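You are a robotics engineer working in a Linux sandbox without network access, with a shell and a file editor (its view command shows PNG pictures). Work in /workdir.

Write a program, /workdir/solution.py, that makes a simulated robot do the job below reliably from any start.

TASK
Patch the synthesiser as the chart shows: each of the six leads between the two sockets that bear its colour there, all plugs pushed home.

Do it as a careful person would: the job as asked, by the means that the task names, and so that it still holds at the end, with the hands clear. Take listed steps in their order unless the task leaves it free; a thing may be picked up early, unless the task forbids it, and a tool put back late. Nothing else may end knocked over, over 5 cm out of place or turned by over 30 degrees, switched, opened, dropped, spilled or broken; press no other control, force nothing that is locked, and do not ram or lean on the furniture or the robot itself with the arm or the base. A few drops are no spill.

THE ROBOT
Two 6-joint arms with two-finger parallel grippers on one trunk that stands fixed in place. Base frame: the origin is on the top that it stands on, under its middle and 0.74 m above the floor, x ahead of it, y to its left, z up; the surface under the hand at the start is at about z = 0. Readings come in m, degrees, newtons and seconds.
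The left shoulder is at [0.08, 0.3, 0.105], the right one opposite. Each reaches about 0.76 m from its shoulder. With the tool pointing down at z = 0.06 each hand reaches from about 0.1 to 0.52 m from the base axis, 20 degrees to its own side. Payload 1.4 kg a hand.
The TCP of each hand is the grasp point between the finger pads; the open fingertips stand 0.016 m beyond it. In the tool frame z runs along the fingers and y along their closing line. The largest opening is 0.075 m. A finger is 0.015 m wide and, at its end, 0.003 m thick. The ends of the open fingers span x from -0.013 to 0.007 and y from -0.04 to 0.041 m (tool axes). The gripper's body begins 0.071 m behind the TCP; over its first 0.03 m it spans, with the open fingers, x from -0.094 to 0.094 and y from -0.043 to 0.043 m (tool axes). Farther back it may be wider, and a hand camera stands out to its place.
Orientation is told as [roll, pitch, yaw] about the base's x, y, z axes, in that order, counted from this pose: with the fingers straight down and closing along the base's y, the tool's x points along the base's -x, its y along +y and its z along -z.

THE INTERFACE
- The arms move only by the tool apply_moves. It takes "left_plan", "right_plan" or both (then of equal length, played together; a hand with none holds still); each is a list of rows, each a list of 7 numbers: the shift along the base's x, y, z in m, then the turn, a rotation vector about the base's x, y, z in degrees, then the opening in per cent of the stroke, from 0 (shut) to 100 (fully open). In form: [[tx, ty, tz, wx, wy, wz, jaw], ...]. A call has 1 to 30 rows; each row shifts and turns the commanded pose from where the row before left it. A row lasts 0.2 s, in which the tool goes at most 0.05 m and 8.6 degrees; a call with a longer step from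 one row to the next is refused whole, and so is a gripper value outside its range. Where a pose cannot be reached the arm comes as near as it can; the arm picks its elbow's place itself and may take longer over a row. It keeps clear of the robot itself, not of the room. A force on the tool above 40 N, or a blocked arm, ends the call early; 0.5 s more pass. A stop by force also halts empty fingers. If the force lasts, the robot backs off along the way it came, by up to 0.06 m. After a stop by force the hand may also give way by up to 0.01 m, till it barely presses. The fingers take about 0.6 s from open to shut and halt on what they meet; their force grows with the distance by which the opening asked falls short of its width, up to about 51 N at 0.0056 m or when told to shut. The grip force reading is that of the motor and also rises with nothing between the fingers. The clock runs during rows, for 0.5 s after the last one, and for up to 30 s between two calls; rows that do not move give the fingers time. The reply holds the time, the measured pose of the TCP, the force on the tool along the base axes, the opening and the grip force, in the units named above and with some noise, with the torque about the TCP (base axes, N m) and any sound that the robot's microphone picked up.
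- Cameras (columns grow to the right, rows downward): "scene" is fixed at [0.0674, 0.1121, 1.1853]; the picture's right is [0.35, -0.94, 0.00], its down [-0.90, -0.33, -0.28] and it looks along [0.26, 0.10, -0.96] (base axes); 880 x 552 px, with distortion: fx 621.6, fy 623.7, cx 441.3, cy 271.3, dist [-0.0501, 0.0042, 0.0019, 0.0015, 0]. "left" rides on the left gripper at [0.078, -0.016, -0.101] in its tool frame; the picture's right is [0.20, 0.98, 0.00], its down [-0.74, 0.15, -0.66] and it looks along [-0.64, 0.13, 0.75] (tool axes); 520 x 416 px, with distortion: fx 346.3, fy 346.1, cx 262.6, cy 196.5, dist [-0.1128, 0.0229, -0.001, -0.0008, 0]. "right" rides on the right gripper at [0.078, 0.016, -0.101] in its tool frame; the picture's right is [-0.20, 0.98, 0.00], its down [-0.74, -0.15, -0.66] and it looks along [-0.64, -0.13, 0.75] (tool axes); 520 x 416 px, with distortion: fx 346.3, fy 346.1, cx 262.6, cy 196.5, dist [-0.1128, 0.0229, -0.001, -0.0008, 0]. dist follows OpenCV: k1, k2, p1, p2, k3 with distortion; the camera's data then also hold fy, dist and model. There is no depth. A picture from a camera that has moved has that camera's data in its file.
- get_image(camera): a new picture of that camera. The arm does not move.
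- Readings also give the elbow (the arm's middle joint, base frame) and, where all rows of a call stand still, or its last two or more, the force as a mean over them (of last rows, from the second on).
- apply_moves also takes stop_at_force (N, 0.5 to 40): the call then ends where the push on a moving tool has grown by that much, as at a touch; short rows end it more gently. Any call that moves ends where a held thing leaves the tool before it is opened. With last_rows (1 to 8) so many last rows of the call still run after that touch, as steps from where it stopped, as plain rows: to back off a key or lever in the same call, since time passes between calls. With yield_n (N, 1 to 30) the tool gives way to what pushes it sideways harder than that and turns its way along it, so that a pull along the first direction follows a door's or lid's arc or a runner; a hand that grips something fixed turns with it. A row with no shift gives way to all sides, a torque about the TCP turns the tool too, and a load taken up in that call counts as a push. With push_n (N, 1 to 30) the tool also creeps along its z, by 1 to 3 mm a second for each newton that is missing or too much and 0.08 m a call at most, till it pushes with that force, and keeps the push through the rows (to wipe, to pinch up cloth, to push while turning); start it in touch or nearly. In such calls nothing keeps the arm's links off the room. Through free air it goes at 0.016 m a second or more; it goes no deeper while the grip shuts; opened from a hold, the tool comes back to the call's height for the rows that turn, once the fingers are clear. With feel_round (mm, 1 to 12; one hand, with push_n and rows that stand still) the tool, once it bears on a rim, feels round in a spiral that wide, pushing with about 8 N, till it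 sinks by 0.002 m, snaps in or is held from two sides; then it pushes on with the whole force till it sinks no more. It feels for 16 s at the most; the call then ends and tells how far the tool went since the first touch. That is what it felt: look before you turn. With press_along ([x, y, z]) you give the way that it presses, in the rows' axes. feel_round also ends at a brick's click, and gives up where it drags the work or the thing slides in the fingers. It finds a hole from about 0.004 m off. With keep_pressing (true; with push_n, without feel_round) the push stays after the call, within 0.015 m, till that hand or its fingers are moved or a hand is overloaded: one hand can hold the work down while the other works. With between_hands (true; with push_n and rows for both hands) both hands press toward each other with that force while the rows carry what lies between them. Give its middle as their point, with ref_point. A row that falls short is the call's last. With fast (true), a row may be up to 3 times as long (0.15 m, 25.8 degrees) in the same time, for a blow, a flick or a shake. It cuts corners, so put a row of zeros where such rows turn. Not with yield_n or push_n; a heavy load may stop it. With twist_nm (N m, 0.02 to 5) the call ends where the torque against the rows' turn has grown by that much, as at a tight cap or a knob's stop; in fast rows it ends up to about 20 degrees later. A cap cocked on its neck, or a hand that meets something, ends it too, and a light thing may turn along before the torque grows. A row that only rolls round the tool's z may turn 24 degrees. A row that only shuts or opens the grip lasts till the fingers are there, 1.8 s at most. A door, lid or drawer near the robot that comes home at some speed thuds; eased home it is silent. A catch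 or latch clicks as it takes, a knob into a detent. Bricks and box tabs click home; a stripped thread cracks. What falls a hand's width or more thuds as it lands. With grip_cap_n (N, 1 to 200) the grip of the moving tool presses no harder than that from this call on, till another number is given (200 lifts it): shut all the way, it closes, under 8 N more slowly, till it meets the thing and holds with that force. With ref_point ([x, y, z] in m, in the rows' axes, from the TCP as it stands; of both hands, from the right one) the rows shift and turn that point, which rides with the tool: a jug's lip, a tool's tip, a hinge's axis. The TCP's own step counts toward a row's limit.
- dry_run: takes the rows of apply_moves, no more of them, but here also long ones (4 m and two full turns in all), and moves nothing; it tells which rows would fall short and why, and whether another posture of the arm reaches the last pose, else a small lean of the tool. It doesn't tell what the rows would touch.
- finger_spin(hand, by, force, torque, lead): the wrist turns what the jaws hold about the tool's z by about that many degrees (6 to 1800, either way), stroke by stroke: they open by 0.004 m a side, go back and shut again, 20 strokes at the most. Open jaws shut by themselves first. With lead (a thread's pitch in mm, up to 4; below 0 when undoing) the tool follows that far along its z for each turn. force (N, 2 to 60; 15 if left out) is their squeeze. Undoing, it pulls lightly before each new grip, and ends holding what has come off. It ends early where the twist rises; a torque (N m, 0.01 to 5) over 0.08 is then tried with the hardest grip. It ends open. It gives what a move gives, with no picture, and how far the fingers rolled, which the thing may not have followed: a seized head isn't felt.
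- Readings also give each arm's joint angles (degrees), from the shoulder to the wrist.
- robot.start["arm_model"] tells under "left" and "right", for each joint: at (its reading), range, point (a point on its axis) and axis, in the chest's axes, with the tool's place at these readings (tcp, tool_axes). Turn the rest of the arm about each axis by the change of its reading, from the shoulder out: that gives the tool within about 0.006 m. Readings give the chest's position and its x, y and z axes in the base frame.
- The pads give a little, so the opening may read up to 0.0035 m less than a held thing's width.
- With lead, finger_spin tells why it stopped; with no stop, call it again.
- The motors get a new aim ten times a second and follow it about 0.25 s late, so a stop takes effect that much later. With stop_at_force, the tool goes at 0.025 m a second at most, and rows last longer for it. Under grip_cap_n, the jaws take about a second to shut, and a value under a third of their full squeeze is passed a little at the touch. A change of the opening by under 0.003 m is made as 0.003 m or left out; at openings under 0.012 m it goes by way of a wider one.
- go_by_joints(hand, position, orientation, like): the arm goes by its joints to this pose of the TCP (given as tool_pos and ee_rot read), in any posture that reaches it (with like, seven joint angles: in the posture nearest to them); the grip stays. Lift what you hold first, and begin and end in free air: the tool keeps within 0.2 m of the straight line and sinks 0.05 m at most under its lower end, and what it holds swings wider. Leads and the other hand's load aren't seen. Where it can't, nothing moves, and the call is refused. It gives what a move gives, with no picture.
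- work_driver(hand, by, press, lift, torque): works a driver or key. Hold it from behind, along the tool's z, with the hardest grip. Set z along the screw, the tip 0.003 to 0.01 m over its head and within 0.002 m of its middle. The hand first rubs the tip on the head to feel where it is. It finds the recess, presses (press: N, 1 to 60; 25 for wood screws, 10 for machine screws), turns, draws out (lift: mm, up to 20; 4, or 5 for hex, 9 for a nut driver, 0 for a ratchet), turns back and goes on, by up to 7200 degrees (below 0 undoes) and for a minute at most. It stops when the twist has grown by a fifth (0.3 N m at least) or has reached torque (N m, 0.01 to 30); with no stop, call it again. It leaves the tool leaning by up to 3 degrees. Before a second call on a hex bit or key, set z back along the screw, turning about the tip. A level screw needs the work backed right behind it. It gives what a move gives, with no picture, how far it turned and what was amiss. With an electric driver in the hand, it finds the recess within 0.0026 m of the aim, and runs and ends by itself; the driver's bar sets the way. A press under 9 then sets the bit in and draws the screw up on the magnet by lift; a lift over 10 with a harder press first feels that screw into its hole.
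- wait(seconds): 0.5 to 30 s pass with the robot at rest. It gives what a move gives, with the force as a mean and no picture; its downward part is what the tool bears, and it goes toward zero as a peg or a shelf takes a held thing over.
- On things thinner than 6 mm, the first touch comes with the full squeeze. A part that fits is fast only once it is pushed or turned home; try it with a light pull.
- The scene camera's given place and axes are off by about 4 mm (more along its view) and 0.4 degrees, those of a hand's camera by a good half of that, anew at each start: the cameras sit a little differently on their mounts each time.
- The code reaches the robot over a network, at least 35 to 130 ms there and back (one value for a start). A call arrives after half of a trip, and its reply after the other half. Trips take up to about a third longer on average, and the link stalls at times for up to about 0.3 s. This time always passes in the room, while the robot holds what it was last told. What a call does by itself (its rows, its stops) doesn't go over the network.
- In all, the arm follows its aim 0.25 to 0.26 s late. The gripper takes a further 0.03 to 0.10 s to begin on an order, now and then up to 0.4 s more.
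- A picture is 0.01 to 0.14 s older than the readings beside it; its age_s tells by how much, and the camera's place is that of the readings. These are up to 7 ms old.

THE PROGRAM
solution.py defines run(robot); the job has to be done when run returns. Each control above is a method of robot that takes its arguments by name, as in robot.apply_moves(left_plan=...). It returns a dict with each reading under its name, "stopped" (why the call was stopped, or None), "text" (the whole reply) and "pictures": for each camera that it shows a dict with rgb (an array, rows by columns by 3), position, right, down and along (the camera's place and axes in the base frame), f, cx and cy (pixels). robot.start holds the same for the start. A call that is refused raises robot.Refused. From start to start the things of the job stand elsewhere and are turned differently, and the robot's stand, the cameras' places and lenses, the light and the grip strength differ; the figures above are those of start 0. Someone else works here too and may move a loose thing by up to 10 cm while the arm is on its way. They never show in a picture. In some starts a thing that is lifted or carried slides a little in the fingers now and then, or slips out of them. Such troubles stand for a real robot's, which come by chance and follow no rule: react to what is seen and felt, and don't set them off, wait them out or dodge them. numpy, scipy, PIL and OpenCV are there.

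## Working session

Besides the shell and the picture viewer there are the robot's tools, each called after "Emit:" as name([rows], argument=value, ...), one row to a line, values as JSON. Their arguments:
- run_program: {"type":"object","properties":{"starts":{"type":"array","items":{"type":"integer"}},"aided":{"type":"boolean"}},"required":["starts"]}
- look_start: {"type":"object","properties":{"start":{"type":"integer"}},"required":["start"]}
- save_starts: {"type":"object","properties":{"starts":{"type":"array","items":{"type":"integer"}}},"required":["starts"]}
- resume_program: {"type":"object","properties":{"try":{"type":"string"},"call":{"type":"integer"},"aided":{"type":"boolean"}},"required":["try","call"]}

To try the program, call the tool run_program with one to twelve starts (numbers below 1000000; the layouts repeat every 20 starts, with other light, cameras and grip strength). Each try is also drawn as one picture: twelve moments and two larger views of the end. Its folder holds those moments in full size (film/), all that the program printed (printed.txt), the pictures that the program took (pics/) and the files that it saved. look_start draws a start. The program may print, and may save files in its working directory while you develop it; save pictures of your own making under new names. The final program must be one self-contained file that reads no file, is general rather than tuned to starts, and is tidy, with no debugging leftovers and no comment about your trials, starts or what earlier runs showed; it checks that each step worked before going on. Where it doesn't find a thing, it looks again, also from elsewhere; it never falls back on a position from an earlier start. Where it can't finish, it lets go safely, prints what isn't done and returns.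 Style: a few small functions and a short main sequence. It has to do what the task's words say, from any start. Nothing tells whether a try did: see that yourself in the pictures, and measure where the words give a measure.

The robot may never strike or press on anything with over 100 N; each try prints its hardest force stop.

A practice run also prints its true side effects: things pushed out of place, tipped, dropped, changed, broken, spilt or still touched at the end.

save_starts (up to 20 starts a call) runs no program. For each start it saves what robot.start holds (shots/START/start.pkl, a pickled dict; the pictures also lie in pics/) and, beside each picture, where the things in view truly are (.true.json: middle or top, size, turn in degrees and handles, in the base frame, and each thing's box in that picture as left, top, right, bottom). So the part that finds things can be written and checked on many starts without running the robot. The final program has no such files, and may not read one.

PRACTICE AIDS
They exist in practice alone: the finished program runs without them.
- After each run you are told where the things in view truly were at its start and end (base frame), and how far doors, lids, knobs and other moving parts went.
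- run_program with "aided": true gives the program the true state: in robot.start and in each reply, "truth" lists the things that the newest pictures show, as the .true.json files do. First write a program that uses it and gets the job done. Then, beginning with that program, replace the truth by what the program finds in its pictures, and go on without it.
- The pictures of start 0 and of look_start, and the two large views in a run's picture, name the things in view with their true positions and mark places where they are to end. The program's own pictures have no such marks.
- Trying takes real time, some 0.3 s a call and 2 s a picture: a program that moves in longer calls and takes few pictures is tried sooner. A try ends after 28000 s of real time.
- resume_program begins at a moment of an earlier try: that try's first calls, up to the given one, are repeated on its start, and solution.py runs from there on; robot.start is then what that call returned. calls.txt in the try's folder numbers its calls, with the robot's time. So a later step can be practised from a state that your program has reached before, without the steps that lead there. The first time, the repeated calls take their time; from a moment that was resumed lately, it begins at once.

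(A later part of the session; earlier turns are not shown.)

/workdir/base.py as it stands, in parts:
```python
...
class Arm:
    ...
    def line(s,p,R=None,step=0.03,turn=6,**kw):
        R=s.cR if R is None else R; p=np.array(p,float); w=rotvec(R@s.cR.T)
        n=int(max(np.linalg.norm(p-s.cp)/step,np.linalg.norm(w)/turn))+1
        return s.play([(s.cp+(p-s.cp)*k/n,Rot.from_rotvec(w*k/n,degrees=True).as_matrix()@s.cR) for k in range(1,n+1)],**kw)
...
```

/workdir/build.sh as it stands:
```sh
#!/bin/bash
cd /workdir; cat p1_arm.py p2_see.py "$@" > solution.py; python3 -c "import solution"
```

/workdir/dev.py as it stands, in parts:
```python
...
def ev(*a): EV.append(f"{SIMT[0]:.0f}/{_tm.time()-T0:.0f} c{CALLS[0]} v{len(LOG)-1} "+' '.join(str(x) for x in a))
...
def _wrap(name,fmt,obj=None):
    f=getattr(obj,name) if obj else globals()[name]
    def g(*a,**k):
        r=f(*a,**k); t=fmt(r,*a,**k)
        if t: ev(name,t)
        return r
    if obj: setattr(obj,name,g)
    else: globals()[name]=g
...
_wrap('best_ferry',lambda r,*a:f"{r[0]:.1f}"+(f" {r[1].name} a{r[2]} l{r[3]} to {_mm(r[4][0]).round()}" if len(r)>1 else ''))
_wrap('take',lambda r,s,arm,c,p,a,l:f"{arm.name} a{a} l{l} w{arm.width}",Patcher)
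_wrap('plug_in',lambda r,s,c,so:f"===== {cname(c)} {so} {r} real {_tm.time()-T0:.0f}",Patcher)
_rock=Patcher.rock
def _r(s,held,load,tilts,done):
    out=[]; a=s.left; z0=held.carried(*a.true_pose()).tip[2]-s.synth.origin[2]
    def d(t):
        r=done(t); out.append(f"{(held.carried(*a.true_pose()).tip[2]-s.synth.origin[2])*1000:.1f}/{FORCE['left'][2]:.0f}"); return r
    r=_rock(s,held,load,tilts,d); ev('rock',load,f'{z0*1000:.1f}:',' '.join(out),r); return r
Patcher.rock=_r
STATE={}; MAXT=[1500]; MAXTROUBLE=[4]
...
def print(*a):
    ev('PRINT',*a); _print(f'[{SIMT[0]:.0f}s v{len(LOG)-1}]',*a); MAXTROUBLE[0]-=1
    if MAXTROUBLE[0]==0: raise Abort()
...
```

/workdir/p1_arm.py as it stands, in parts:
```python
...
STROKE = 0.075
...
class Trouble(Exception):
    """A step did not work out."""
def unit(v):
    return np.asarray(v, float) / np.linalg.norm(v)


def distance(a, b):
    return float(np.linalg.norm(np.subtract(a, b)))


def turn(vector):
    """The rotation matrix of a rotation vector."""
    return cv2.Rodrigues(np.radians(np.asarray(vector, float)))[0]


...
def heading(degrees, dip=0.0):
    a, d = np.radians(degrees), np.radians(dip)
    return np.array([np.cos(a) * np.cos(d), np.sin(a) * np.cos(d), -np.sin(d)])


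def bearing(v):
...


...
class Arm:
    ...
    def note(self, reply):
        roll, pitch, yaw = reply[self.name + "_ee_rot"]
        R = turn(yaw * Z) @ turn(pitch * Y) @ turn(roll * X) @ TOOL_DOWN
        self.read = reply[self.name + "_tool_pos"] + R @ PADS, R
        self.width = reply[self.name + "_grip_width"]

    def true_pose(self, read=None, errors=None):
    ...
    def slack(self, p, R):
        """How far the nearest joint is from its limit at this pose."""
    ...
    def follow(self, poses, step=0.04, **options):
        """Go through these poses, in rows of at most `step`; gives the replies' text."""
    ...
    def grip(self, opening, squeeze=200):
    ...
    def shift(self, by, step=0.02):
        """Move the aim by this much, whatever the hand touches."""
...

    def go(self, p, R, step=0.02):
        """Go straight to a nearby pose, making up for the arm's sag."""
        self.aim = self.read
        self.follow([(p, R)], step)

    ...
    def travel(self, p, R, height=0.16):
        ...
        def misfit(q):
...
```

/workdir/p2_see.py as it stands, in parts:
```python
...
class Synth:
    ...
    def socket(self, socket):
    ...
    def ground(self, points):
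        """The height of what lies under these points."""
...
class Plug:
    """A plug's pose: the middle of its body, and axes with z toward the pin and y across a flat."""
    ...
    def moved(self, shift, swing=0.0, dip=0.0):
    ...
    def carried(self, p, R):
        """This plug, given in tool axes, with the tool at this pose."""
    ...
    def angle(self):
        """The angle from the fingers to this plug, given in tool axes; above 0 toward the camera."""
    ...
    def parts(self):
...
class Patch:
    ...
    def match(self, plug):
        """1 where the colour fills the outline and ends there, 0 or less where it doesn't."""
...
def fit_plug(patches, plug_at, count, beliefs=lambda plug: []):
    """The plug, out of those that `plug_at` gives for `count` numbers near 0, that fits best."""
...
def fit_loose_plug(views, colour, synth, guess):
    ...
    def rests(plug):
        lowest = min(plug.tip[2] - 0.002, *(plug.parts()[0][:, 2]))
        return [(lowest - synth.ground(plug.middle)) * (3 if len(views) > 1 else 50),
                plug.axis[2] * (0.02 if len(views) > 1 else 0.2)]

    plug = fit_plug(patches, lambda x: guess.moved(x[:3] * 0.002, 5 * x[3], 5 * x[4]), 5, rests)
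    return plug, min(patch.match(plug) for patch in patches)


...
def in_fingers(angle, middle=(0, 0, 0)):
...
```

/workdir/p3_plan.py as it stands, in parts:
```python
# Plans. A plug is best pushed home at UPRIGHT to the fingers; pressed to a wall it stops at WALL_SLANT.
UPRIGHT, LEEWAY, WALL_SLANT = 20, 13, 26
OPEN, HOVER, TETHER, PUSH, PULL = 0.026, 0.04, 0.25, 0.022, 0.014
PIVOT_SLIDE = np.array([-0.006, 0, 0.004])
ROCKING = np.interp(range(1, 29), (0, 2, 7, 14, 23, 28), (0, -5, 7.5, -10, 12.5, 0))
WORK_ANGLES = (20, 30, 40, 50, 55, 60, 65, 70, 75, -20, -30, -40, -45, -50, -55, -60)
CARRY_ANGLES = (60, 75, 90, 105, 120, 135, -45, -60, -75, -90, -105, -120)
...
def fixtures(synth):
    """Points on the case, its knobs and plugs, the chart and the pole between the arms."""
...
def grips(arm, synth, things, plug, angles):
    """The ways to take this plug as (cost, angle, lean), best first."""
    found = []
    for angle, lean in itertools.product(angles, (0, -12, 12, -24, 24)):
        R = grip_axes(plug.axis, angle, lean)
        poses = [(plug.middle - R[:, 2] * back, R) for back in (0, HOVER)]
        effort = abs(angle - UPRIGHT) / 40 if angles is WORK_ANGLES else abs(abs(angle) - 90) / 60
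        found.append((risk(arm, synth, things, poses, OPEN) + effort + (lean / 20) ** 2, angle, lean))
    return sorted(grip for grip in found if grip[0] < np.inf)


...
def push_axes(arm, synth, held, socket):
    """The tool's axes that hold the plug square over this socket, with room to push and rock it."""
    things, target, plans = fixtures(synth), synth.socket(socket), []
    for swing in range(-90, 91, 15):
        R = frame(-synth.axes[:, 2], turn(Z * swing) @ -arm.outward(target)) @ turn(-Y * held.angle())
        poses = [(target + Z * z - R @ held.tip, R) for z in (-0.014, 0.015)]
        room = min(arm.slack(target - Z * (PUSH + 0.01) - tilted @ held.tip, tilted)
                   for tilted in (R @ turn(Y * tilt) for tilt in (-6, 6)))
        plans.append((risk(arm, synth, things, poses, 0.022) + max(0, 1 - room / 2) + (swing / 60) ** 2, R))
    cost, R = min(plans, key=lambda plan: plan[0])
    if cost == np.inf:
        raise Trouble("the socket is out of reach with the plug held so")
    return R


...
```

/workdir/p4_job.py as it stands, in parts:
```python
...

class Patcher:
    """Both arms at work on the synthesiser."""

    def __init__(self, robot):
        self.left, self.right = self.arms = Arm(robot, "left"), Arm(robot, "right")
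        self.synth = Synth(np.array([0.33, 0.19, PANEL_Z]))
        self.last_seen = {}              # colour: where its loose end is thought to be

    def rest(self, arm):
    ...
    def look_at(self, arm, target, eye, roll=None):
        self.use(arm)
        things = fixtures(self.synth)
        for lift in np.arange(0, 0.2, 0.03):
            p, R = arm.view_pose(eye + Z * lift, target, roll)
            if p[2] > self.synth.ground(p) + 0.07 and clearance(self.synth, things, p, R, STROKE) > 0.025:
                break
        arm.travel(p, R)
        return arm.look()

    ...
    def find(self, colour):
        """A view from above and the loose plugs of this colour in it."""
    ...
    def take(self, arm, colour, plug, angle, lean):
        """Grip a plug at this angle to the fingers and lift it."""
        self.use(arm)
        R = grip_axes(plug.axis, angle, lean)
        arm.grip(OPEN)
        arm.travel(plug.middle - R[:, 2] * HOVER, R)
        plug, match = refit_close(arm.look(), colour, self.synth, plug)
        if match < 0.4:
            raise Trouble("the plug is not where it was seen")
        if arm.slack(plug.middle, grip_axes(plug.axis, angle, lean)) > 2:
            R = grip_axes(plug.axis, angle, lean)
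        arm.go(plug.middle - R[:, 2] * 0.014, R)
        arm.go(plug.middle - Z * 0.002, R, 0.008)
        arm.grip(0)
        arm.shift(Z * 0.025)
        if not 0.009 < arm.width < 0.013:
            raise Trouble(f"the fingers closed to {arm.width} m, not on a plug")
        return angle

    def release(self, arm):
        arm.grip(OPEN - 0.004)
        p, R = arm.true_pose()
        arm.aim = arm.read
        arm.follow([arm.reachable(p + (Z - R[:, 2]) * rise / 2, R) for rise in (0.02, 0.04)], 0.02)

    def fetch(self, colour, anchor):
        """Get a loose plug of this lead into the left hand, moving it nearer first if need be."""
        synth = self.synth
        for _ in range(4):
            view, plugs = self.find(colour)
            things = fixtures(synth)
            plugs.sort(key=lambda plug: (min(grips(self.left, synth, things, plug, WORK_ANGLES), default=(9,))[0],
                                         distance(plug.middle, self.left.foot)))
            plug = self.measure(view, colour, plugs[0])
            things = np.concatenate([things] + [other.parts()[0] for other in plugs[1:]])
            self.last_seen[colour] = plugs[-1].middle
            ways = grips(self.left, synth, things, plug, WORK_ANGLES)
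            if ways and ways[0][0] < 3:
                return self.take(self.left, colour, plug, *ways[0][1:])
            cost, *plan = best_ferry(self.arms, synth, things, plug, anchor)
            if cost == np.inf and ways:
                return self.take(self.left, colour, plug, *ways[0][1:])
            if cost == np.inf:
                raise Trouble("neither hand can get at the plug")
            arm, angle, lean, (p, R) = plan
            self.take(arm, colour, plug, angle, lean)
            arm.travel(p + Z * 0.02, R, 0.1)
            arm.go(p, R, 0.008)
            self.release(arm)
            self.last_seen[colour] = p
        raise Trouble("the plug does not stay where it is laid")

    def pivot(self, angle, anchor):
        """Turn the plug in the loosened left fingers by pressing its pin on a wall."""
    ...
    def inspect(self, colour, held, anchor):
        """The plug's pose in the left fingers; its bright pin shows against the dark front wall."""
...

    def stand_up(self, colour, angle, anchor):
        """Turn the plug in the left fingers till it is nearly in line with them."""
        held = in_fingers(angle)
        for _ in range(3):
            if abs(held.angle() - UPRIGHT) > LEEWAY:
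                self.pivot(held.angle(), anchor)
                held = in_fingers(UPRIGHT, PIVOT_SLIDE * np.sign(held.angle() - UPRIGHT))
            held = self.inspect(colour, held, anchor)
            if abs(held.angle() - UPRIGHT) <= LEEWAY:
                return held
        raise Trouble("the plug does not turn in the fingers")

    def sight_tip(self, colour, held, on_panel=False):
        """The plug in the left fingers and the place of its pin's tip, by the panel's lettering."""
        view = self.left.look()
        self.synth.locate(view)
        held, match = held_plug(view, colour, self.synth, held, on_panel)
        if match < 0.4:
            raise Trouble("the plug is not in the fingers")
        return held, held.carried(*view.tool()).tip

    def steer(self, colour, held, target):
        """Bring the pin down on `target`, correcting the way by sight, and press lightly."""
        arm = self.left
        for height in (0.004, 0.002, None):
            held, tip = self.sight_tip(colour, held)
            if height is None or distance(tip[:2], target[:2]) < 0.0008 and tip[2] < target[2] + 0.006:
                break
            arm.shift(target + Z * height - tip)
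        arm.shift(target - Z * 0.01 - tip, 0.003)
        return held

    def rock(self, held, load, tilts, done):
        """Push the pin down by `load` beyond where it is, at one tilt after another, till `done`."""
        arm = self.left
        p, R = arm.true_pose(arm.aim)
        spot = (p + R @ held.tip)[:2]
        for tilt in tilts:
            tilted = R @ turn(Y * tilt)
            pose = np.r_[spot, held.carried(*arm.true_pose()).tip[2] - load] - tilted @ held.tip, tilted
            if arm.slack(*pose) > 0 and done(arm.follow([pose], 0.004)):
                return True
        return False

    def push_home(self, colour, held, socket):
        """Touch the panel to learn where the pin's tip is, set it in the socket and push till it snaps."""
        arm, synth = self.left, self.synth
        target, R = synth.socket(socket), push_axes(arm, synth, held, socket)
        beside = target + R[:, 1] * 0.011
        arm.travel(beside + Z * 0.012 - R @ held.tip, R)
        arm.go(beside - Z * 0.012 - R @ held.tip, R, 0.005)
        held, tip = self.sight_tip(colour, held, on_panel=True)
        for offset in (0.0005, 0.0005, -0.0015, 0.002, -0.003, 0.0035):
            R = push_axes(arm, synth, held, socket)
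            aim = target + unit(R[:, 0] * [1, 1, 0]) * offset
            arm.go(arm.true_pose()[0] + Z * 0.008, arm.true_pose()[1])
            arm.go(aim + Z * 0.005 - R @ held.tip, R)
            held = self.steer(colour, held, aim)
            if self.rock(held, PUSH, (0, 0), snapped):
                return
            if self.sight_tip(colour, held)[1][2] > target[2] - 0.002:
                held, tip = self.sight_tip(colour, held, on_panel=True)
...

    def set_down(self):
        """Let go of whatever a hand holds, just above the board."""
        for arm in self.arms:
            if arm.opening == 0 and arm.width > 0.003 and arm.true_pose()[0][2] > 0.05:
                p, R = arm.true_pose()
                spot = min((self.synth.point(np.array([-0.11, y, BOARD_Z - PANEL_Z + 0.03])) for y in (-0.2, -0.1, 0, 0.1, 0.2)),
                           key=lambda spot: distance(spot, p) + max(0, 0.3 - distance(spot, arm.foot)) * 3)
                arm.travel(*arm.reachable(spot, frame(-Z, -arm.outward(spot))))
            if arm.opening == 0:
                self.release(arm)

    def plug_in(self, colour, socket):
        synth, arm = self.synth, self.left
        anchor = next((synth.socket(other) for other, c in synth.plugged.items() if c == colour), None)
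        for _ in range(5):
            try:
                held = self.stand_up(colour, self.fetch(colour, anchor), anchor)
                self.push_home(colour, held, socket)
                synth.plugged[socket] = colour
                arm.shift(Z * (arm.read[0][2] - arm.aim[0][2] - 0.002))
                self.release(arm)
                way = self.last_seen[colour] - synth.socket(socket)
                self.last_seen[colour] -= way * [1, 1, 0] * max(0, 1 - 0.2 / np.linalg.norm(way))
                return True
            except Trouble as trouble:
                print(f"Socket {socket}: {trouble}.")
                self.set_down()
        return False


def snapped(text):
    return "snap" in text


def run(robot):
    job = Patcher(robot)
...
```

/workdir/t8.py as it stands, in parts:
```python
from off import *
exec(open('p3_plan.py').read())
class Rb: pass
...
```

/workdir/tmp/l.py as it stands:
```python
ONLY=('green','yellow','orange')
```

```bash
cd /workdir; for r in runs/029* ; do echo $r; cut -c1-140 $r/ev.txt; done
```

```text
runs/029_start18
44/31 c18 v7 pair_up None
47/34 c20 v8 pair_up {'red': [(0, 0), (1, 0)], 'yellow': [(0, 1), (3, 0)], 'blue': [(1, 1), (4, 0)], 'green': [(2, 2), (4, 1)], 'purple': [(
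47/34 c20 v8 ----- start orange (5, 0)
51/36 c22 v9 loose_plugs red [ 387. -194.    8.] h-159 d9
51/37 c22 v9 loose_plugs orange [236. -52.  14.] h180 d-1
59/43 c24 v10 fit_loose_plug [235. -52.  18.] h-180 d-1 m0.64
66/47 c27 v11 refit_close [233. -51.  18.] h-180 d-1 m0.87
70/51 c31 v11 take left a65 l12 w0.0109
70/51 c31 v11 best_pivot [ -40. -138.   -1.] n[ 0. -1.  0.]
89/81 c39 v12 held_plug orange [-4.  -0.   5.4] a20 m0.87
89/81 c39 v12 pin_angle 25 s37 c1.3
89/81 c39 v12 held_plug orange [-4.3 -0.1  5.2] a25 m0.87
95/91 c42 v13 held_plug orange [-7.7  1.  10.7] a25 m0.86 tip(5, 0)[13.4 10.   0. ] tilt1 F8.4 PANEL
97/94 c45 v14 held_plug orange [-7.7  0.5 10.8] a25 m0.84 tip(5, 0)[ 3.4  1.  -0. ] tilt1 F-1.1
98/97 c47 v15 held_plug orange [-7.6  0.5 10.8] a25 m0.85 tip(5, 0)[-0.3 -0.7 -0.7] tilt1 F-0.7
100/100 c49 v16 held_plug orange [-7.7  0.5 10.8] a25 m0.84 tip(5, 0)[-1.5  0.1 -0. ] tilt1 F-1.7
104/108 c52 v16 rock 0.022 1.0: -7.8/10 -8.3/14 False
104/109 c53 v17 held_plug orange [-7.5  0.5 10.9] a25 m0.84 tip(5, 0)[ 1.1  0.1 -7.9] tilt2 F13.7
127/146 c79 v17   ! None ['heard: snap']
127/146 c79 v17 rock 0.022 -8.3: -7.8/13 -7.3/14 -8.3/9 -9.6/11 -9.8/8 -10.5/8 -10.4/13 -10.3/12 -10.2/14 -10.3/14 -10.0/14 -9.5/15 -9.1/12 
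130/150 c82 v17 plug_in ===== orange (5, 0) True real 150
130/150 c82 v17 ----- start orange (4, 2)
134/153 c84 v18 loose_plugs orange [283.  20.  15.] h-165 d-2
141/157 c86 v19 fit_loose_plug [282.  20.  15.] h-165 d-3 m0.22
141/158 c86 v19 best_ferry 3.9 right a135 l-12 to [238. -52.  15.]
154/165 c90 v20 refit_close [283.  12.  11.] h-168 d-2 m0.77
159/169 c94 v20 take right a135 l-12 w0.0108
179/190 c101 v21 loose_plugs orange [206. -50.  20.] h-85 d-35
186/195 c103 v22 fit_loose_plug [206. -49.  20.] h-80 d-37 m0.87
186/195 c103 v22 best_ferry 0.5 left a-90 l0 to [238. -52.  15.]
192/200 c106 v23 refit_close [208. -50.  22.] h-86 d-37 m0.46
197/204 c110 v23 take left a-90 l0 w0.0109
212/226 c117 v24 loose_plugs orange [234. -50.  16.] h-69 d6
215/230 c119 v25 fit_loose_plug [234. -51.  23.] h-67 d34 m0.76
221/234 c122 v26 refit_close [235. -51.  24.] h-66 d34 m0.68
226/239 c126 v26 take left a-20 l0 w0.0112
226/239 c126 v26 best_pivot [-54. -92.  -1.] n[-1. -0.  0.]
243/277 c134 v27 held_plug orange [-0.9  0.2 -8.5] a20 m0.76
243/277 c134 v27 pin_angle -3 s4 c0.5
243/277 c134 v27 held_plug orange [ 0.7  0.4 -7.4] a-3 m0.78
243/277 c134 v27 best_pivot [-54. -92.  -1.] n[-1. -0.  0.]
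258/307 c142 v28 held_plug orange [ 1.3  0.4 -7.1] a20 m0.83
258/307 c142 v28 pin_angle 5 s23 c1.3
258/307 c142 v28 held_plug orange [ 2.3  0.5 -6.4] a5 m0.83
258/307 c142 v28 best_pivot [-54. -92.  -1.] n[-1. -0.  0.]
275/340 c150 v29 held_plug orange [ 1.2  0.4 -7.1] a20 m0.84
275/340 c150 v29 pin_angle 6 s24 c1.0
275/340 c150 v29 held_plug orange [ 2.2  0.5 -6.5] a6 m0.84
275/340 c150 v29 PRINT Socket (4, 2): the plug does not turn in the fingers.
290/357 c156 v30 loose_plugs orange [235.  -1.  15.] h-72 d-1
293/360 c158 v31 fit_loose_plug [237.  -3.  26.] h-104 d-41 m0.76
293/361 c158 v31 best_ferry 1.5 right a135 l0 to [238. -52.  15.]
308/369 c163 v32 refit_close [249.  -8.  26.] h-95 d-41 m0.60
312/375 c167 v32 take right a135 l0 w0.0109
331/393 c174 v33 loose_plugs orange [221. -33.  17.] h-62 d-15
334/397 c176 v34 fit_loose_plug [221. -33.  24.] h-63 d-22 m0.69
334/398 c176 v34 best_ferry 0.3 left a-90 l0 to [238. -52.  15.]
341/402 c179 v35 refit_close [220. -30.  21.] h-67 d-22 m0.80
346/406 c183 v35 PRINT Socket (4, 2): the fingers closed to 0.0145 m, not on a plug.
357/414 c188 v36 loose_plugs orange [226. -24.  16.] h-60 d4
361/417 c190 v37 fit_loose_plug [225. -23.  19.] h-61 d5 m0.87
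368/421 c193 v38 refit_close [225. -23.  20.] h-60 d5 m0.79
372/424 c197 v38 PRINT Socket (4, 2): the fingers closed to 0.0149 m, not on a plug.
382/431 c202 v39 loose_plugs orange [230. -25.  18.] h-56 d-20
388/435 c204 v40 fit_loose_plug [229. -25.  20.] h-58 d6 m0.88
394/439 c207 v41 refit_close [229. -26.  21.] h-57 d6 m0.76
399/442 c211 v41 take left a-45 l0 w0.0108
399/442 c211 v41 best_pivot [-54. -92.  -1.] n[-1. -0.  0.]
417/472 c219 v42 held_plug orange [ 7.5  0.2 -3. ] a20 m0.85
417/472 c219 v42 pin_angle 6 s25 c0.6
417/472 c219 v42 held_plug orange [ 8.6  0.2 -2.3] a6 m0.85
417/472 c219 v42 best_pivot [-54. -92.  -1.] n[-1. -0.  0.]
433/494 c227 v43 held_plug orange [ 7.5  0.2 -3.1] a20 m0.84
433/494 c227 v43 pin_angle 6 s25 c0.7
433/494 c227 v43 held_plug orange [ 8.6  0.2 -2.4] a6 m0.84
433/494 c227 v43 best_pivot [-54. -92.  -1.] n[-1. -0.  0.]
450/517 c235 v44 held_plug orange [ 7.5  0.3 -3. ] a20 m0.85
450/517 c235 v44 pin_angle 6 s24 c0.7
450/517 c235 v44 held_plug orange [ 8.7  0.3 -2.3] a6 m0.85
450/517 c235 v44 PRINT Socket (4, 2): the plug does not turn in the fingers.
runs/029_start3
41/31 c19 v8 pair_up {'red': [(0, 0), (1, 0)], 'yellow': [(0, 1), (3, 0)], 'blue': [(1, 1), (4, 0)], 'green': [(2, 2), (4, 1)], 'purple': [(
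41/31 c19 v8 ----- start orange (5, 0)
46/34 c21 v9 loose_plugs red [ 355. -251.    8.] h-166 d8
59/43 c26 v11 loose_plugs blue [ 399. -354.    7.] h177 d-8; [ 396. -316.    9.] h-164 d17
59/44 c26 v11 loose_plugs orange [217. -63.  21.] h176 d24; [217. -97.  21.] h177 d24
68/50 c29 v12 fit_loose_plug [211. -60.  17.] h171 d14 m0.55
80/56 c33 v13 refit_close [200. -67.  13.] h180 d14 m0.92
84/60 c37 v13 take left a70 l0 w0.0109
84/60 c37 v13 best_pivot [ -40. -138.   -1.] n[-0. -1.  0.]
104/92 c45 v14 held_plug orange [-5.6  0.   4.3] a20 m0.85
104/92 c45 v14 pin_angle 31 s33 c1.0
104/92 c45 v14 held_plug orange [-6.  -0.1  4. ] a31 m0.85
110/101 c48 v15 held_plug orange [-9.6  1.3 10.3] a31 m0.87 tip(5, 0)[13.4  7.8 -0. ] tilt1 F10.0 PANEL
112/106 c51 v16 held_plug orange [-9.7  0.7 10.3] a31 m0.81 tip(5, 0)[9.3 4.3 0.4] tilt1 F1.6
114/108 c53 v17 held_plug orange [-9.7  0.5 10.3] a31 m0.79 tip(5, 0)[-0.  -2.6  0.5] tilt1 F2.9
115/111 c55 v18 held_plug orange [-9.8  0.6 10.2] a31 m0.78 tip(5, 0)[-4.6 -1.   0.5] tilt0 F0.5
120/116 c58 v18 rock 0.022 2.1: 1.0/15 0.9/15 False
120/117 c59 v19 held_plug orange [-9.7  0.6 10.3] a31 m0.82 tip(5, 0)[-4.5 -1.   0.3] tilt2 F15.1
120/119 c60 v20 held_plug orange [-10.1   0.7  10.8] a31 m0.81 tip(5, 0)[-4.  -1.4  0. ] tilt2 F15.1 PANEL
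122/123 c63 v21 held_plug orange [-10.1   0.6  10.8] a31 m0.78 tip(5, 0)[-4.1 -1.4  0.1] tilt1 F5.2
124/126 c65 v22 held_plug orange [-10.1   0.6  10.8] a31 m0.80 tip(5, 0)[-4.1 -1.4  0.2] tilt2 F3.7
125/128 c67 v23 held_plug orange [-10.1   0.7  10.8] a31 m0.80 tip(5, 0)[-4.1 -1.4  0.1] tilt3 F4.6
130/134 c70 v23 rock 0.022 0.8: -0.0/18 -0.1/20 False
130/135 c71 v24 held_plug orange [-8.4  0.7 12. ] a31 m0.84 tip(5, 0)[ 3.  -8.3 -1.7] tilt4 F19.5
130/137 c72 v25 held_plug orange [-6.9  0.3  9. ] a31 m0.83 tip(5, 0)[ 0.7 -6.5 -0. ] tilt4 F19.5 PANEL
132/140 c75 v26 held_plug orange [-6.8  0.3  9.1] a31 m0.82 tip(5, 0)[ 0.8 -6.3 -0.3] tilt1 F9.7
134/143 c77 v27 held_plug orange [-6.8  0.4  9.1] a31 m0.82 tip(5, 0)[ 1.  -6.3 -0.3] tilt1 F9.9
135/146 c79 v28 held_plug orange [-6.8  0.3  9.1] a31 m0.82 tip(5, 0)[ 0.8 -6.4 -0.2] tilt2 F9.1
140/152 c82 v28 rock 0.022 0.3: -1.6/21 -1.9/22 False
140/153 c83 v29 held_plug orange [-6.3  0.7  9.4] a31 m0.86 tip(5, 0)[  5.5 -10.4  -1.7] tilt5 F21.6
140/155 c84 v30 held_plug orange [-4.5  0.3  6. ] a31 m0.84 tip(5, 0)[ 2.9 -8.2 -0. ] tilt6 F21.6 PANEL
142/158 c87 v31 held_plug orange [-4.4  0.3  6. ] a31 m0.84 tip(5, 0)[ 3.  -8.  -0.6] tilt2 F11.9
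143/161 c89 v32 held_plug orange [-4.6  0.3  5.9] a31 m0.84 tip(5, 0)[ 3.8 -5.9 -0.2] tilt2 F10.6
145/164 c91 v33 held_plug orange [-4.6  0.3  5.9] a31 m0.86 tip(5, 0)[ 5.6  4.2 -0.2] tilt3 F10.2
150/171 c94 v33 rock 0.022 -0.4: -5.1/23 -6.4/25 False
150/172 c95 v34 held_plug orange [-4.5  0.5  5.9] a31 m0.89 tip(5, 0)[ 8.   4.6 -6.9] tilt5 NOLOC F25.3
173/213 c123 v34 rock 0.022 -6.4: -5.4/25 -4.4/23 -5.1/22 -5.7/22 -6.4/23 -7.6/22 -8.5/23 -10.4/25 -10.9/24 -9.3/22 -8.1/21 -5.4/22 -2.9/18 
198/265 c151 v34 rock -0.014 -19.0: -18.9/5 -17.1/7 -19.0/4 -20.0/4 -21.0/6 -21.4/9 -21.8/9 -20.8/12 -20.1/10 -19.5/10 -18.7/8 -17.6/8 -16.0
199/269 c153 v34 PRINT Socket (5, 0): the plug sticks half way.
208/278 c156 v35 loose_plugs orange [316.  72.  68.] h83 d11; [221. -92.  20.] h-175 d-41
217/284 c159 v36 fit_loose_plug [316.  72.  68.] h78 d19 m0.83
222/288 c162 v37 refit_close [316.  73.  68.] h79 d19 m0.88
227/292 c166 v37 take left a55 l-12 w0.0109
227/292 c166 v37 best_pivot [ -40. -138.   -1.] n[-0. -1.  0.]
243/322 c174 v38 held_plug orange [-5.1  0.1  4.6] a20 m0.88
243/322 c174 v38 pin_angle 42 s47 c2.5
243/322 c174 v38 held_plug orange [-5.6 -0.1  4.3] a42 m0.86
243/323 c174 v38 best_pivot [ -40. -138.   -1.] n[-0. -1.  0.]
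263/360 c182 v39 held_plug orange [-6.7  0.3  3.5] a20 m0.83
263/360 c182 v39 pin_angle 33 s37 c1.5
263/360 c182 v39 held_plug orange [-7.1  0.1  3.2] a33 m0.82
263/360 c182 v39 best_pivot [ -40. -138.   -1.] n[-0. -1.  0.]
281/395 c190 v40 held_plug orange [-7.   0.3  3.2] a20 m0.82
281/395 c190 v40 pin_angle 32 s33 c1.1
281/395 c190 v40 held_plug orange [-7.5  0.2  2.9] a32 m0.81
287/408 c193 v41 held_plug orange [-11.1   1.4   9.4] a32 m0.84 tip(5, 0)[12.9  6.8  0. ] tilt1 F11.4 PANEL
290/414 c196 v42 held_plug orange [-11.3   1.1   9.3] a32 m0.79 tip(5, 0)[8.9 4.  0.4] tilt1 F2.6
291/417 c198 v43 held_plug orange [-11.3   0.9   9.3] a32 m0.79 tip(5, 0)[-0.3 -1.9  0.5] tilt1 F0.0
292/421 c200 v44 held_plug orange [-11.4   0.9   9.3] a32 m0.77 tip(5, 0)[-2.  -2.   0.5] tilt1 F0.6
297/430 c203 v44 rock 0.022 2.2: 1.3/14 1.3/15 False
297/431 c204 v45 held_plug orange [-11.3   0.8   9.4] a32 m0.77 tip(5, 0)[-2.9 -1.7  0.3] tilt2 F15.4
297/433 c205 v46 held_plug orange [-11.9   1.   10.2] a32 m0.76 tip(5, 0)[-2.  -2.3  0. ] tilt2 F15.4 PANEL
300/437 c208 v47 held_plug orange [-11.8   1.   10.3] a32 m0.78 tip(5, 0)[-2.  -2.4 -0.2] tilt0 F4.7
301/441 c210 v48 held_plug orange [-11.8   1.   10.3] a32 m0.78 tip(5, 0)[-2.  -2.1 -0.2] tilt1 F0.9
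302/445 c212 v49 held_plug orange [-11.8   1.1  10.2] a32 m0.78 tip(5, 0)[-1.7 -1.1 -0.1] tilt1 F1.8
307/452 c215 v49 rock 0.022 0.6: -0.4/20 -0.5/20 False
307/454 c216 v50 held_plug orange [-11.7   1.1  10.4] a32 m0.79 tip(5, 0)[-1.6 -1.  -0.3] tilt2 F20.2
307/455 c217 v51 held_plug orange [-11.7   1.1  10. ] a32 m0.78 tip(5, 0)[-1.8 -0.8  0. ] tilt2 F20.2 PANEL
310/464 c220 v52 held_plug orange [-11.7   1.1  10. ] a32 m0.78 tip(5, 0)[-1.7 -0.9  0. ] tilt1 F9.4
311/467 c222 v53 held_plug orange [-11.6   1.   10. ] a32 m0.78 tip(5, 0)[-1.8 -1.  -0. ] tilt1 F10.2
312/471 c224 v54 held_plug orange [-11.7   1.1  10. ] a32 m0.78 tip(5, 0)[-1.7 -1.   0.1] tilt2 F9.9
317/479 c227 v54 rock 0.022 -0.0: -4.6/21 -5.9/23 False
317/480 c228 v55 held_plug orange [-9.7  1.5 11.4] a32 m0.88 tip(5, 0)[ 11.1 -13.   -3.6] tilt4 F22.9
340/516 c256 v55 rock 0.022 -5.9: -5.4/23 -4.6/21 -5.8/19 -5.7/18 -6.1/18 -7.3/17 -8.9/18 -8.2/20 -7.9/20 -6.5/22 -5.7/21 -4.9/17 -5.8/16 -5
364/551 c284 v55 rock -0.014 -17.4: -15.9/3 -15.2/4 -17.5/2 -18.7/1 -19.7/4 -21.0/2 -21.8/5 -20.6/8 -19.3/8 -18.4/8 -16.9/7 -15.6/6 -13.8/6 
366/554 c286 v55 PRINT Socket (5, 0): the plug sticks half way.
375/560 c289 v56 loose_plugs orange [252. -62.  20.] h-176 d-37
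378/564 c291 v57 fit_loose_plug [251. -61.  18.] h-179 d-37 m0.73
378/564 c291 v57 best_ferry 3.2 right a105 l-12 to [174. -53.  15.]
393/572 c296 v58 refit_close [253. -53.  19.] h-167 d-37 m0.91
397/578 c300 v58 take right a105 l-12 w0.0109
420/603 c308 v59 loose_plugs orange [150. -69.  11.] h-67 d-38
425/607 c310 v60 fit_loose_plug [150. -69.  20.] h-65 d-44 m0.86
425/607 c310 v60 best_ferry 2.8 right a120 l-12 to [174. -53.  15.]
440/616 c315 v61 refit_close [155. -55.  22.] h-71 d-44 m0.72
445/620 c319 v61 PRINT Socket (5, 0): the fingers closed to 0.0155 m, not on a plug.
462/630 c325 v62 loose_plugs orange [132. -68.   8.] h-90 d-13
470/635 c328 v63 fit_loose_plug [133. -67.  19.] h-90 d1 m0.87
477/639 c331 v64 refit_close [135. -68.  21.] h-90 d1 m0.75
481/643 c335 v64 take left a-50 l0 w0.0107
481/643 c335 v64 best_pivot [-54. -46.  -1.] n[-1.  0.  0.]
499/672 c343 v65 held_plug T27/91/z75 lean21 orange [ 5.4 -0.2 -4.4] a20 m0.89
499/672 c343 v65 pin_angle -4 s11 c0.8
499/672 c343 v65 held_plug T27/91/z75 lean21 orange [ 7.4 -0.3 -3.1] a-4 m0.93
499/672 c343 v65 best_pivot [-54. -46.  -1.] n[-1.  0.  0.]
514/695 c351 v66 held_plug T28/91/z74 lean21 orange [ 6.1 -0.8 -3.8] a20 m0.77
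514/695 c351 v66 pin_angle -7 s6 c2.3
514/695 c351 v66 held_plug T28/91/z74 lean21 orange [ 8.4 -1.  -2.3] a-7 m0.84
514/695 c351 v66 best_pivot [-54. -46.  -1.] n[-1.  0.  0.]
529/719 c359 v67 held_plug T28/91/z75 lean21 orange [ 5.4 -0.1 -4.4] a20 m0.88
529/719 c359 v67 pin_angle -4 s9 c0.7
529/719 c359 v67 held_plug T28/91/z75 lean21 orange [ 7.4 -0.3 -3. ] a-4 m0.92
529/719 c359 v67 PRINT Socket (5, 0): the plug does not turn in the fingers.
```

```bash
cd /workdir && grep "rock" runs/029_start18/ev.txt; python3 v.py 029:0 18,19,21,22,24,25,31,33,35,36,37,38 4 0.75
```

```text
104/108 c52 v16 rock 0.022 1.0: -7.8/10 -8.3/14 False
127/146 c79 v17 rock 0.022 -8.3: -7.8/13 -7.3/14 -8.3/9 -9.6/11 -9.8/8 -10.5/8 -10.4/13 -10.3/12 -10.2/14 -10.3/14 -10.0/14 -9.5/15 -9.1/12 -8.5/13 -8.9/10 -9.2/9 -9.7/6 -10.4/8 -11.1/7 -11.4/8 -11.8/9 -12.0/9 -12.3/10 -12.1/15 -12.2/14 -15.9/12 True
```

View /workdir/tmp/s.png

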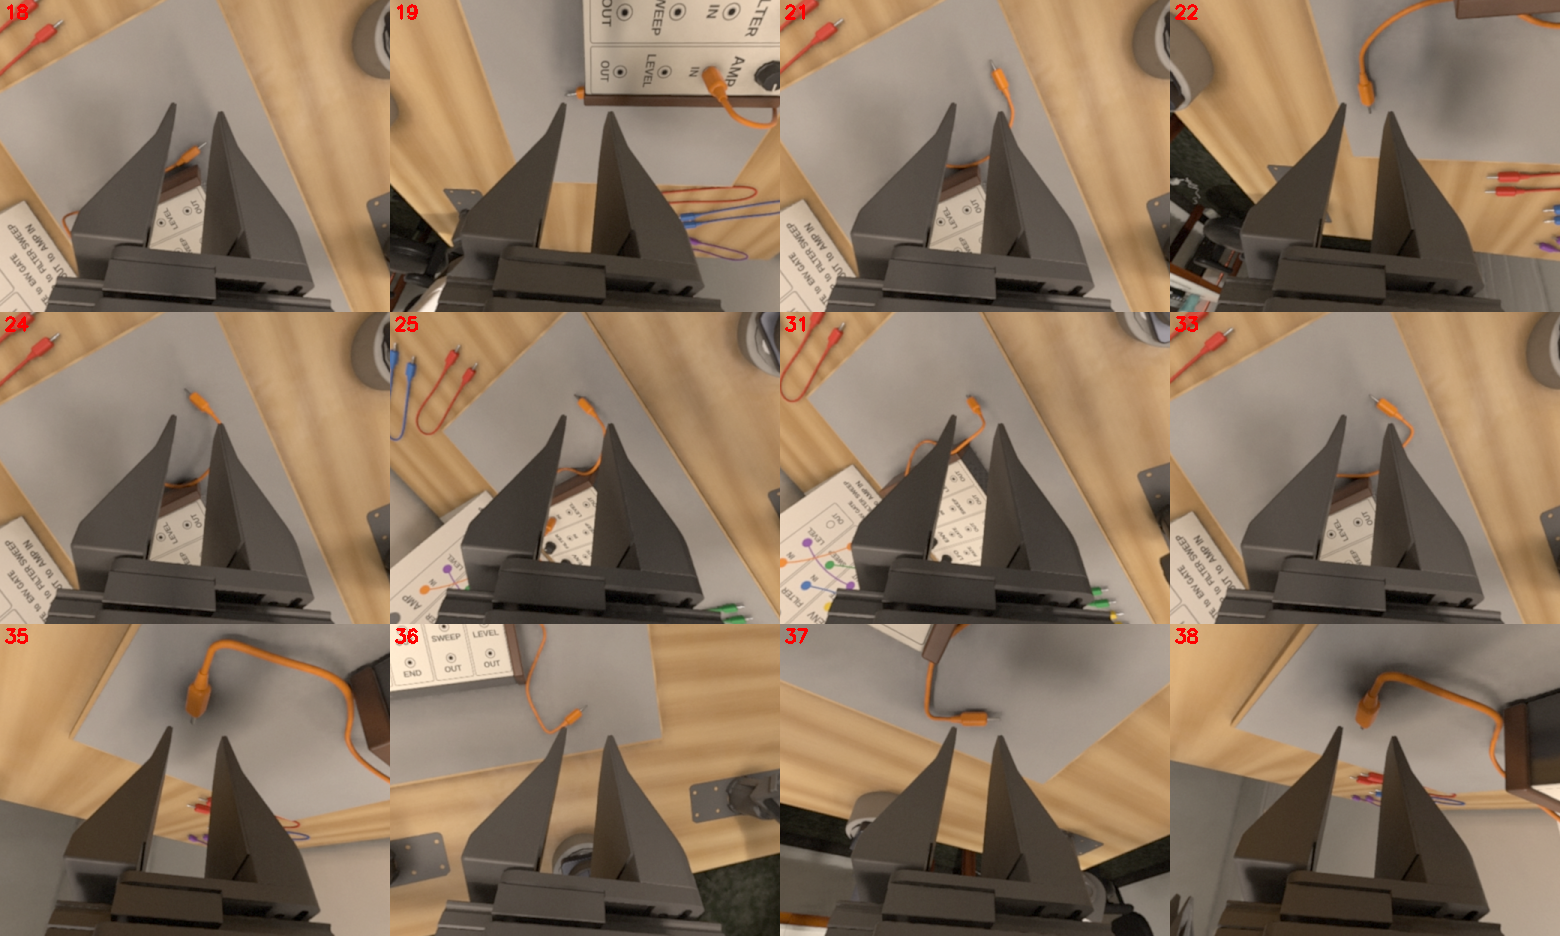

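```bash
cd /workdir
python3 - <<'EOF'
s=open('p1_arm.py').read()
s=s.replace('''        self.width = reply[self.name + "_grip_width"]
''','''        self.width, self.force = reply[self.name + "_grip_width"], reply[self.name + "_ft_force"]
''')
s=s.replace('''    def go(self, p, R, step=0.02):
        """Go straight to a nearby pose, making up for the arm's sag."""
''','''    def lift(self, by):
        """Stop pressing and rise this far from where the hand is."""
        self.follow([(self.true_pose()[0] + Z * by, self.true_pose(self.aim)[1])], 0.02)

    def go(self, p, R, step=0.02):
        """Go from free air straight to a nearby pose, making up for the arm's sag."""
''')
open('p1_arm.py','w').write(s)

s=open('p2_see.py').read()
s=s.replace('''        lowest = min(plug.tip[2] - 0.002, *(plug.parts()[0][:, 2]))
        return [(lowest - synth.ground(plug.middle)) * (3 if len(views) > 1 else 50),
                plug.axis[2] * (0.02 if len(views) > 1 else 0.2)]

    plug = fit_plug(patches, lambda x: guess.moved(x[:3] * 0.002, 5 * x[3], 5 * x[4]), 5, rests)
    return plug, min(patch.match(plug) for patch in patches)
''','''        above = min(plug.tip[2] - 0.002, *np.concatenate(plug.parts())[:, 2]) - synth.ground(plug.middle)
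        return [above * (3 if len(views) > 1 else 50),
                plug.axis[2] * (1 if plug.axis[2] > 0 else 0.02 if len(views) > 1 else 0.2)]

    starts = [Plug(guess.middle, heading(bearing(guess.axis), dip)) for dip in (3, 30)[:len(views)]]
    fits = [fit_plug(patches, lambda x: start.moved(x[:3] * 0.002, 5 * x[3], 5 * x[4]), 5, rests) for start in starts]
    plug = min(fits, key=lambda fit: sum(np.square(patch.misfit(fit)).sum() for patch in patches))
    return plug, min(patch.match(plug) for patch in patches)
''')
open('p2_see.py','w').write(s)

s=open('p3_plan.py').read()
s=s.replace('''UPRIGHT, LEEWAY, WALL_SLANT = 20, 13, 26
OPEN, HOVER, TETHER, PUSH, PULL = 0.026, 0.04, 0.25, 0.022, 0.014
PIVOT_SLIDE = np.array([-0.006, 0, 0.004])
''','''UPRIGHT, WALL_SLANT = 20, 26
OPEN, HOVER, TETHER = 0.026, 0.04, 0.25
TOUCH, PUSH, PULL, STIFFNESS = 11, 19, -10, 750          # newtons, and the arm's newtons per metre
''')
s=s.replace("target - Z * (PUSH + 0.01)","target - Z * (PUSH / STIFFNESS + 0.01)")
s=s.replace("effort = abs(angle - UPRIGHT) / 40 if","effort = (angle - UPRIGHT if angle > 0 else 30 - angle) / 40 if")
s=s.replace("WORK_ANGLES = (20, 30, 40, 50, 55, 60, 65, 70, 75, -20, -30, -40, -45, -50, -55, -60)","WORK_ANGLES = (20, 30, 40, 50, 55, 60, 65, 70, 75, -10, -20, -30, -40, -45, -50, -55, -60)")
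open('p3_plan.py','w').write(s)

s=open('p4_job.py').read()
s=s.replace('''        things = fixtures(self.synth)
        for lift in''','''        things, arm.opening = fixtures(self.synth), STROKE
        for lift in''')
s=s.replace('''        arm.grip(OPEN)
        arm.travel(plug.middle''','''        arm.opening = OPEN
        arm.travel(plug.middle''')
s=s.replace('''        arm.go(plug.middle - Z * 0.002, R, 0.008)
        arm.grip(0)
        arm.shift(Z * 0.025)
        if not 0.009 < arm.width < 0.013:''','''        arm.go(plug.middle - Z * 0.004, R, 0.008)
        arm.grip(0)
        arm.lift(0.025)
        if not 0.009 < arm.width < 0.017:''')
s=s.replace("if ways and ways[0][0] < 3:","if ways and ways[0][0] < 3.5 + moves:").replace('''        for _ in range(4):
            view, plugs = self.find(colour)''','''        for moves in range(4):
            view, plugs = self.find(colour)''')
a=s.index('    def stand_up('); b=s.index('    def sight_tip')
s=s[:a]+'''    def stand_up(self, colour, angle, anchor):
        """Turn the plug in the left fingers till it is nearly in line with them."""
        held = in_fingers(angle)
        for again in range(3):
            if again or not 0 < angle < 35:
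                self.pivot(held.angle(), anchor)
                held = in_fingers(26, (-0.008, 0, 0.008)) if held.angle() > UPRIGHT else in_fingers(0, (0.007, 0, 0))
            held = self.inspect(colour, held, anchor)
            if -12 < held.angle() < 37 + 3 * again:
                return held
        raise Trouble("the plug does not turn in the fingers")

'''+s[b:]
a=s.index('    def steer('); b=s.index('    def set_down')
s=s[:a]+'''    def steer(self, colour, held, target):
        """Bring the pin just over `target`, correcting the way by sight."""
        for _ in range(3):
            held, tip = self.sight_tip(colour, held)
            self.left.shift(target + Z * 0.004 - tip)
            if distance(tip[:2], target[:2]) < 0.001:
                break
        return held

    def tip_height(self, held):
        return held.carried(*self.left.true_pose()).tip[2]

    def press(self, held, force, tilts, done=snapped):
        """Push the pin down with this force, at one tilt after another, till `done`."""
        arm, load = self.left, force / STIFFNESS
        p, R = arm.true_pose(arm.aim)
        spot = (p + R @ held.tip)[:2]
        for tilt in tilts:
            tilted = R @ turn(Y * tilt)
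            pose = np.r_[spot, self.tip_height(held) - load] - tilted @ held.tip, tilted
            if arm.slack(*pose) > 0:
                if done(arm.follow([pose], 0.004)):
                    return True
                load = np.clip(load + 0.5 * (force - arm.force[2]) / STIFFNESS, -0.02, 0.04)
        return False

    def push_home(self, colour, held, socket):
        """Touch the panel to learn where the pin's tip is, set it in the socket and push till it snaps."""
        arm, synth = self.left, self.synth
        target, R = synth.socket(socket), push_axes(arm, synth, held, socket)
        beside = target + R[:, 1] * 0.011
        arm.travel(beside + Z * 0.015 - R @ held.tip, R)
        arm.go(beside - Z * 0.012 - R @ held.tip, R, 0.005)
        caught = False
        for offset in (0.0005, 0.0005, -0.0015, 0.002, -0.003, 0.0035):
            if not caught:
                held = self.sight_tip(colour, held, on_panel=True)[0]
                level = self.tip_height(held)
            aim = target + unit(R[:, 0] * [1, 1, 0]) * offset
            arm.lift(0.014)
            arm.go(aim + Z * 0.005 - R @ held.tip, R)
            held = self.steer(colour, held, aim)
            self.press(held, TOUCH + 3, [0])
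            caught = self.tip_height(held) < level - 0.002
            if caught and self.press(held, PUSH, ROCKING):
                return
            if caught and not self.press(held, PULL, ROCKING, lambda _: self.tip_height(held) > level + 0.003):
                arm.lift(0)
                self.release(arm)
                raise Trouble("the plug sticks half way")
        raise Trouble("the pin did not go into the socket")

'''+s[b:]
s=s.replace("arm.shift(Z * (arm.read[0][2] - arm.aim[0][2] - 0.002))","arm.lift(-0.002)")
s=s.replace('''def snapped(text):
    return "snap" in text


''','')
s=s.replace('''class Patcher:''','''def snapped(text):
    return "snap" in text


class Patcher:''')
s=s.replace('''            self.press(held, TOUCH + 3, [0])
''','''            if self.press(held, TOUCH, [0]):
                return
''')
s=s.replace('''                p, R = arm.true_pose()
                spot = min(''','''                p, R = arm.true_pose()
                arm.lift(0.02)
                spot = min(''')
open('p4_job.py','w').write(s)
s=open('p3_plan.py').read()
s=s.replace("TOUCH, PUSH, PULL, STIFFNESS = 11,","TOUCH, PUSH, PULL, STIFFNESS = 14,").replace("np.interp(range(1, 29), (0, 2, 7, 14, 23, 28), (0, -5, 7.5, -10, 12.5, 0))","np.interp(range(30), (1, 3, 8, 15, 24, 29), (0, 5, -7.5, 10, -12.5, 0))")
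open('p3_plan.py','w').write(s)

s=open('dev.py').read()
s=s.replace("_rock=Patcher.rock","_rock=Patcher.press").replace("def _r(s,held,load,tilts,done):","def _r(s,held,load,tilts,done=snapped):").replace("Patcher.rock=_r","Patcher.press=_r")
s=s.replace("_wrap('take',","_wrap('pivot',lambda r,s,a,an:f'w{s.left.width}',Patcher)\n_wrap('take',")
open('dev.py','w').write(s)
EOF
cat > sum.py <<'EOF'
import sys,glob,re
for d in sorted(glob.glob(f'/workdir/runs/{sys.argv[1]}*')):
    print('##',d.split('/')[-1]); line=''; last=None
    try: L=open(d+'/ev.txt').read().split('\n')
    except Exception: continue
    for l in L:
        w=l.split()
        if len(w)<4: continue
        k=w[3]; r=re.sub(r'\[\s+','[',' '.join(w[4:])).replace('. ',' ').replace('.]',']')
        if k=='-----': line=f"{w[1]} {r[6:]}:"
        elif k=='loose_plugs': last=w[2]
        elif k=='refit_close': line+=f" {w[2]}{r}"
        elif k=='take': line+=f" {r[0].upper()}{r.split(' ',1)[1].replace('w0.0','w').replace(' ','')}"
        elif k=='best_ferry': line+=f" F{w[4]}"
        elif k=='best_pivot': line+=' P'
        elif k=='pivot' and float(w[4][1:])>0.0115: line+=w[4]
        elif k=='pin_angle': line+=f" a{w[4]}"
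        elif k=='held_plug':
            if 'PANEL' in r:
                m=re.search(r'\[([^\]]*)\]',r).group(1).split(); t=re.search(r'T(\d+)/\S+ lean(-?\d+)',r)
                line+=f" |({float(m[0]):.0f},{float(m[2]):.0f})"+(f"T{t.group(1)}" if t else '')
            elif 'tip' in r: line+='.' if 'NOLOC' not in r else '?'
        elif k=='rock':
            n=len(w)-7
            if w[4]=='14': line+=f"{w[6].split('/')[0]}" if n else 'X'
            else: line+=f" {'push' if float(w[4])>0 else 'pull'}{n}{'' if w[-1]=='True' else '!'}"
        elif k=='!' and 'snap' not in r: line+=' <'+r.replace("None ['heard: ",'').replace("']",'')[:50]+'>'
        elif k=='PRINT': print(line,'\n    !!',w[1],w[2],r.split(': ',1)[-1]); line='   '
        elif k=='plug_in': print(line,'=>',w[-3],w[0]); line=''
    if line.strip(): print(line)
EOF
./build.sh p3_plan.py p4_job.py dev.py only.py tmp/l.py
```

```text
(no output)
```

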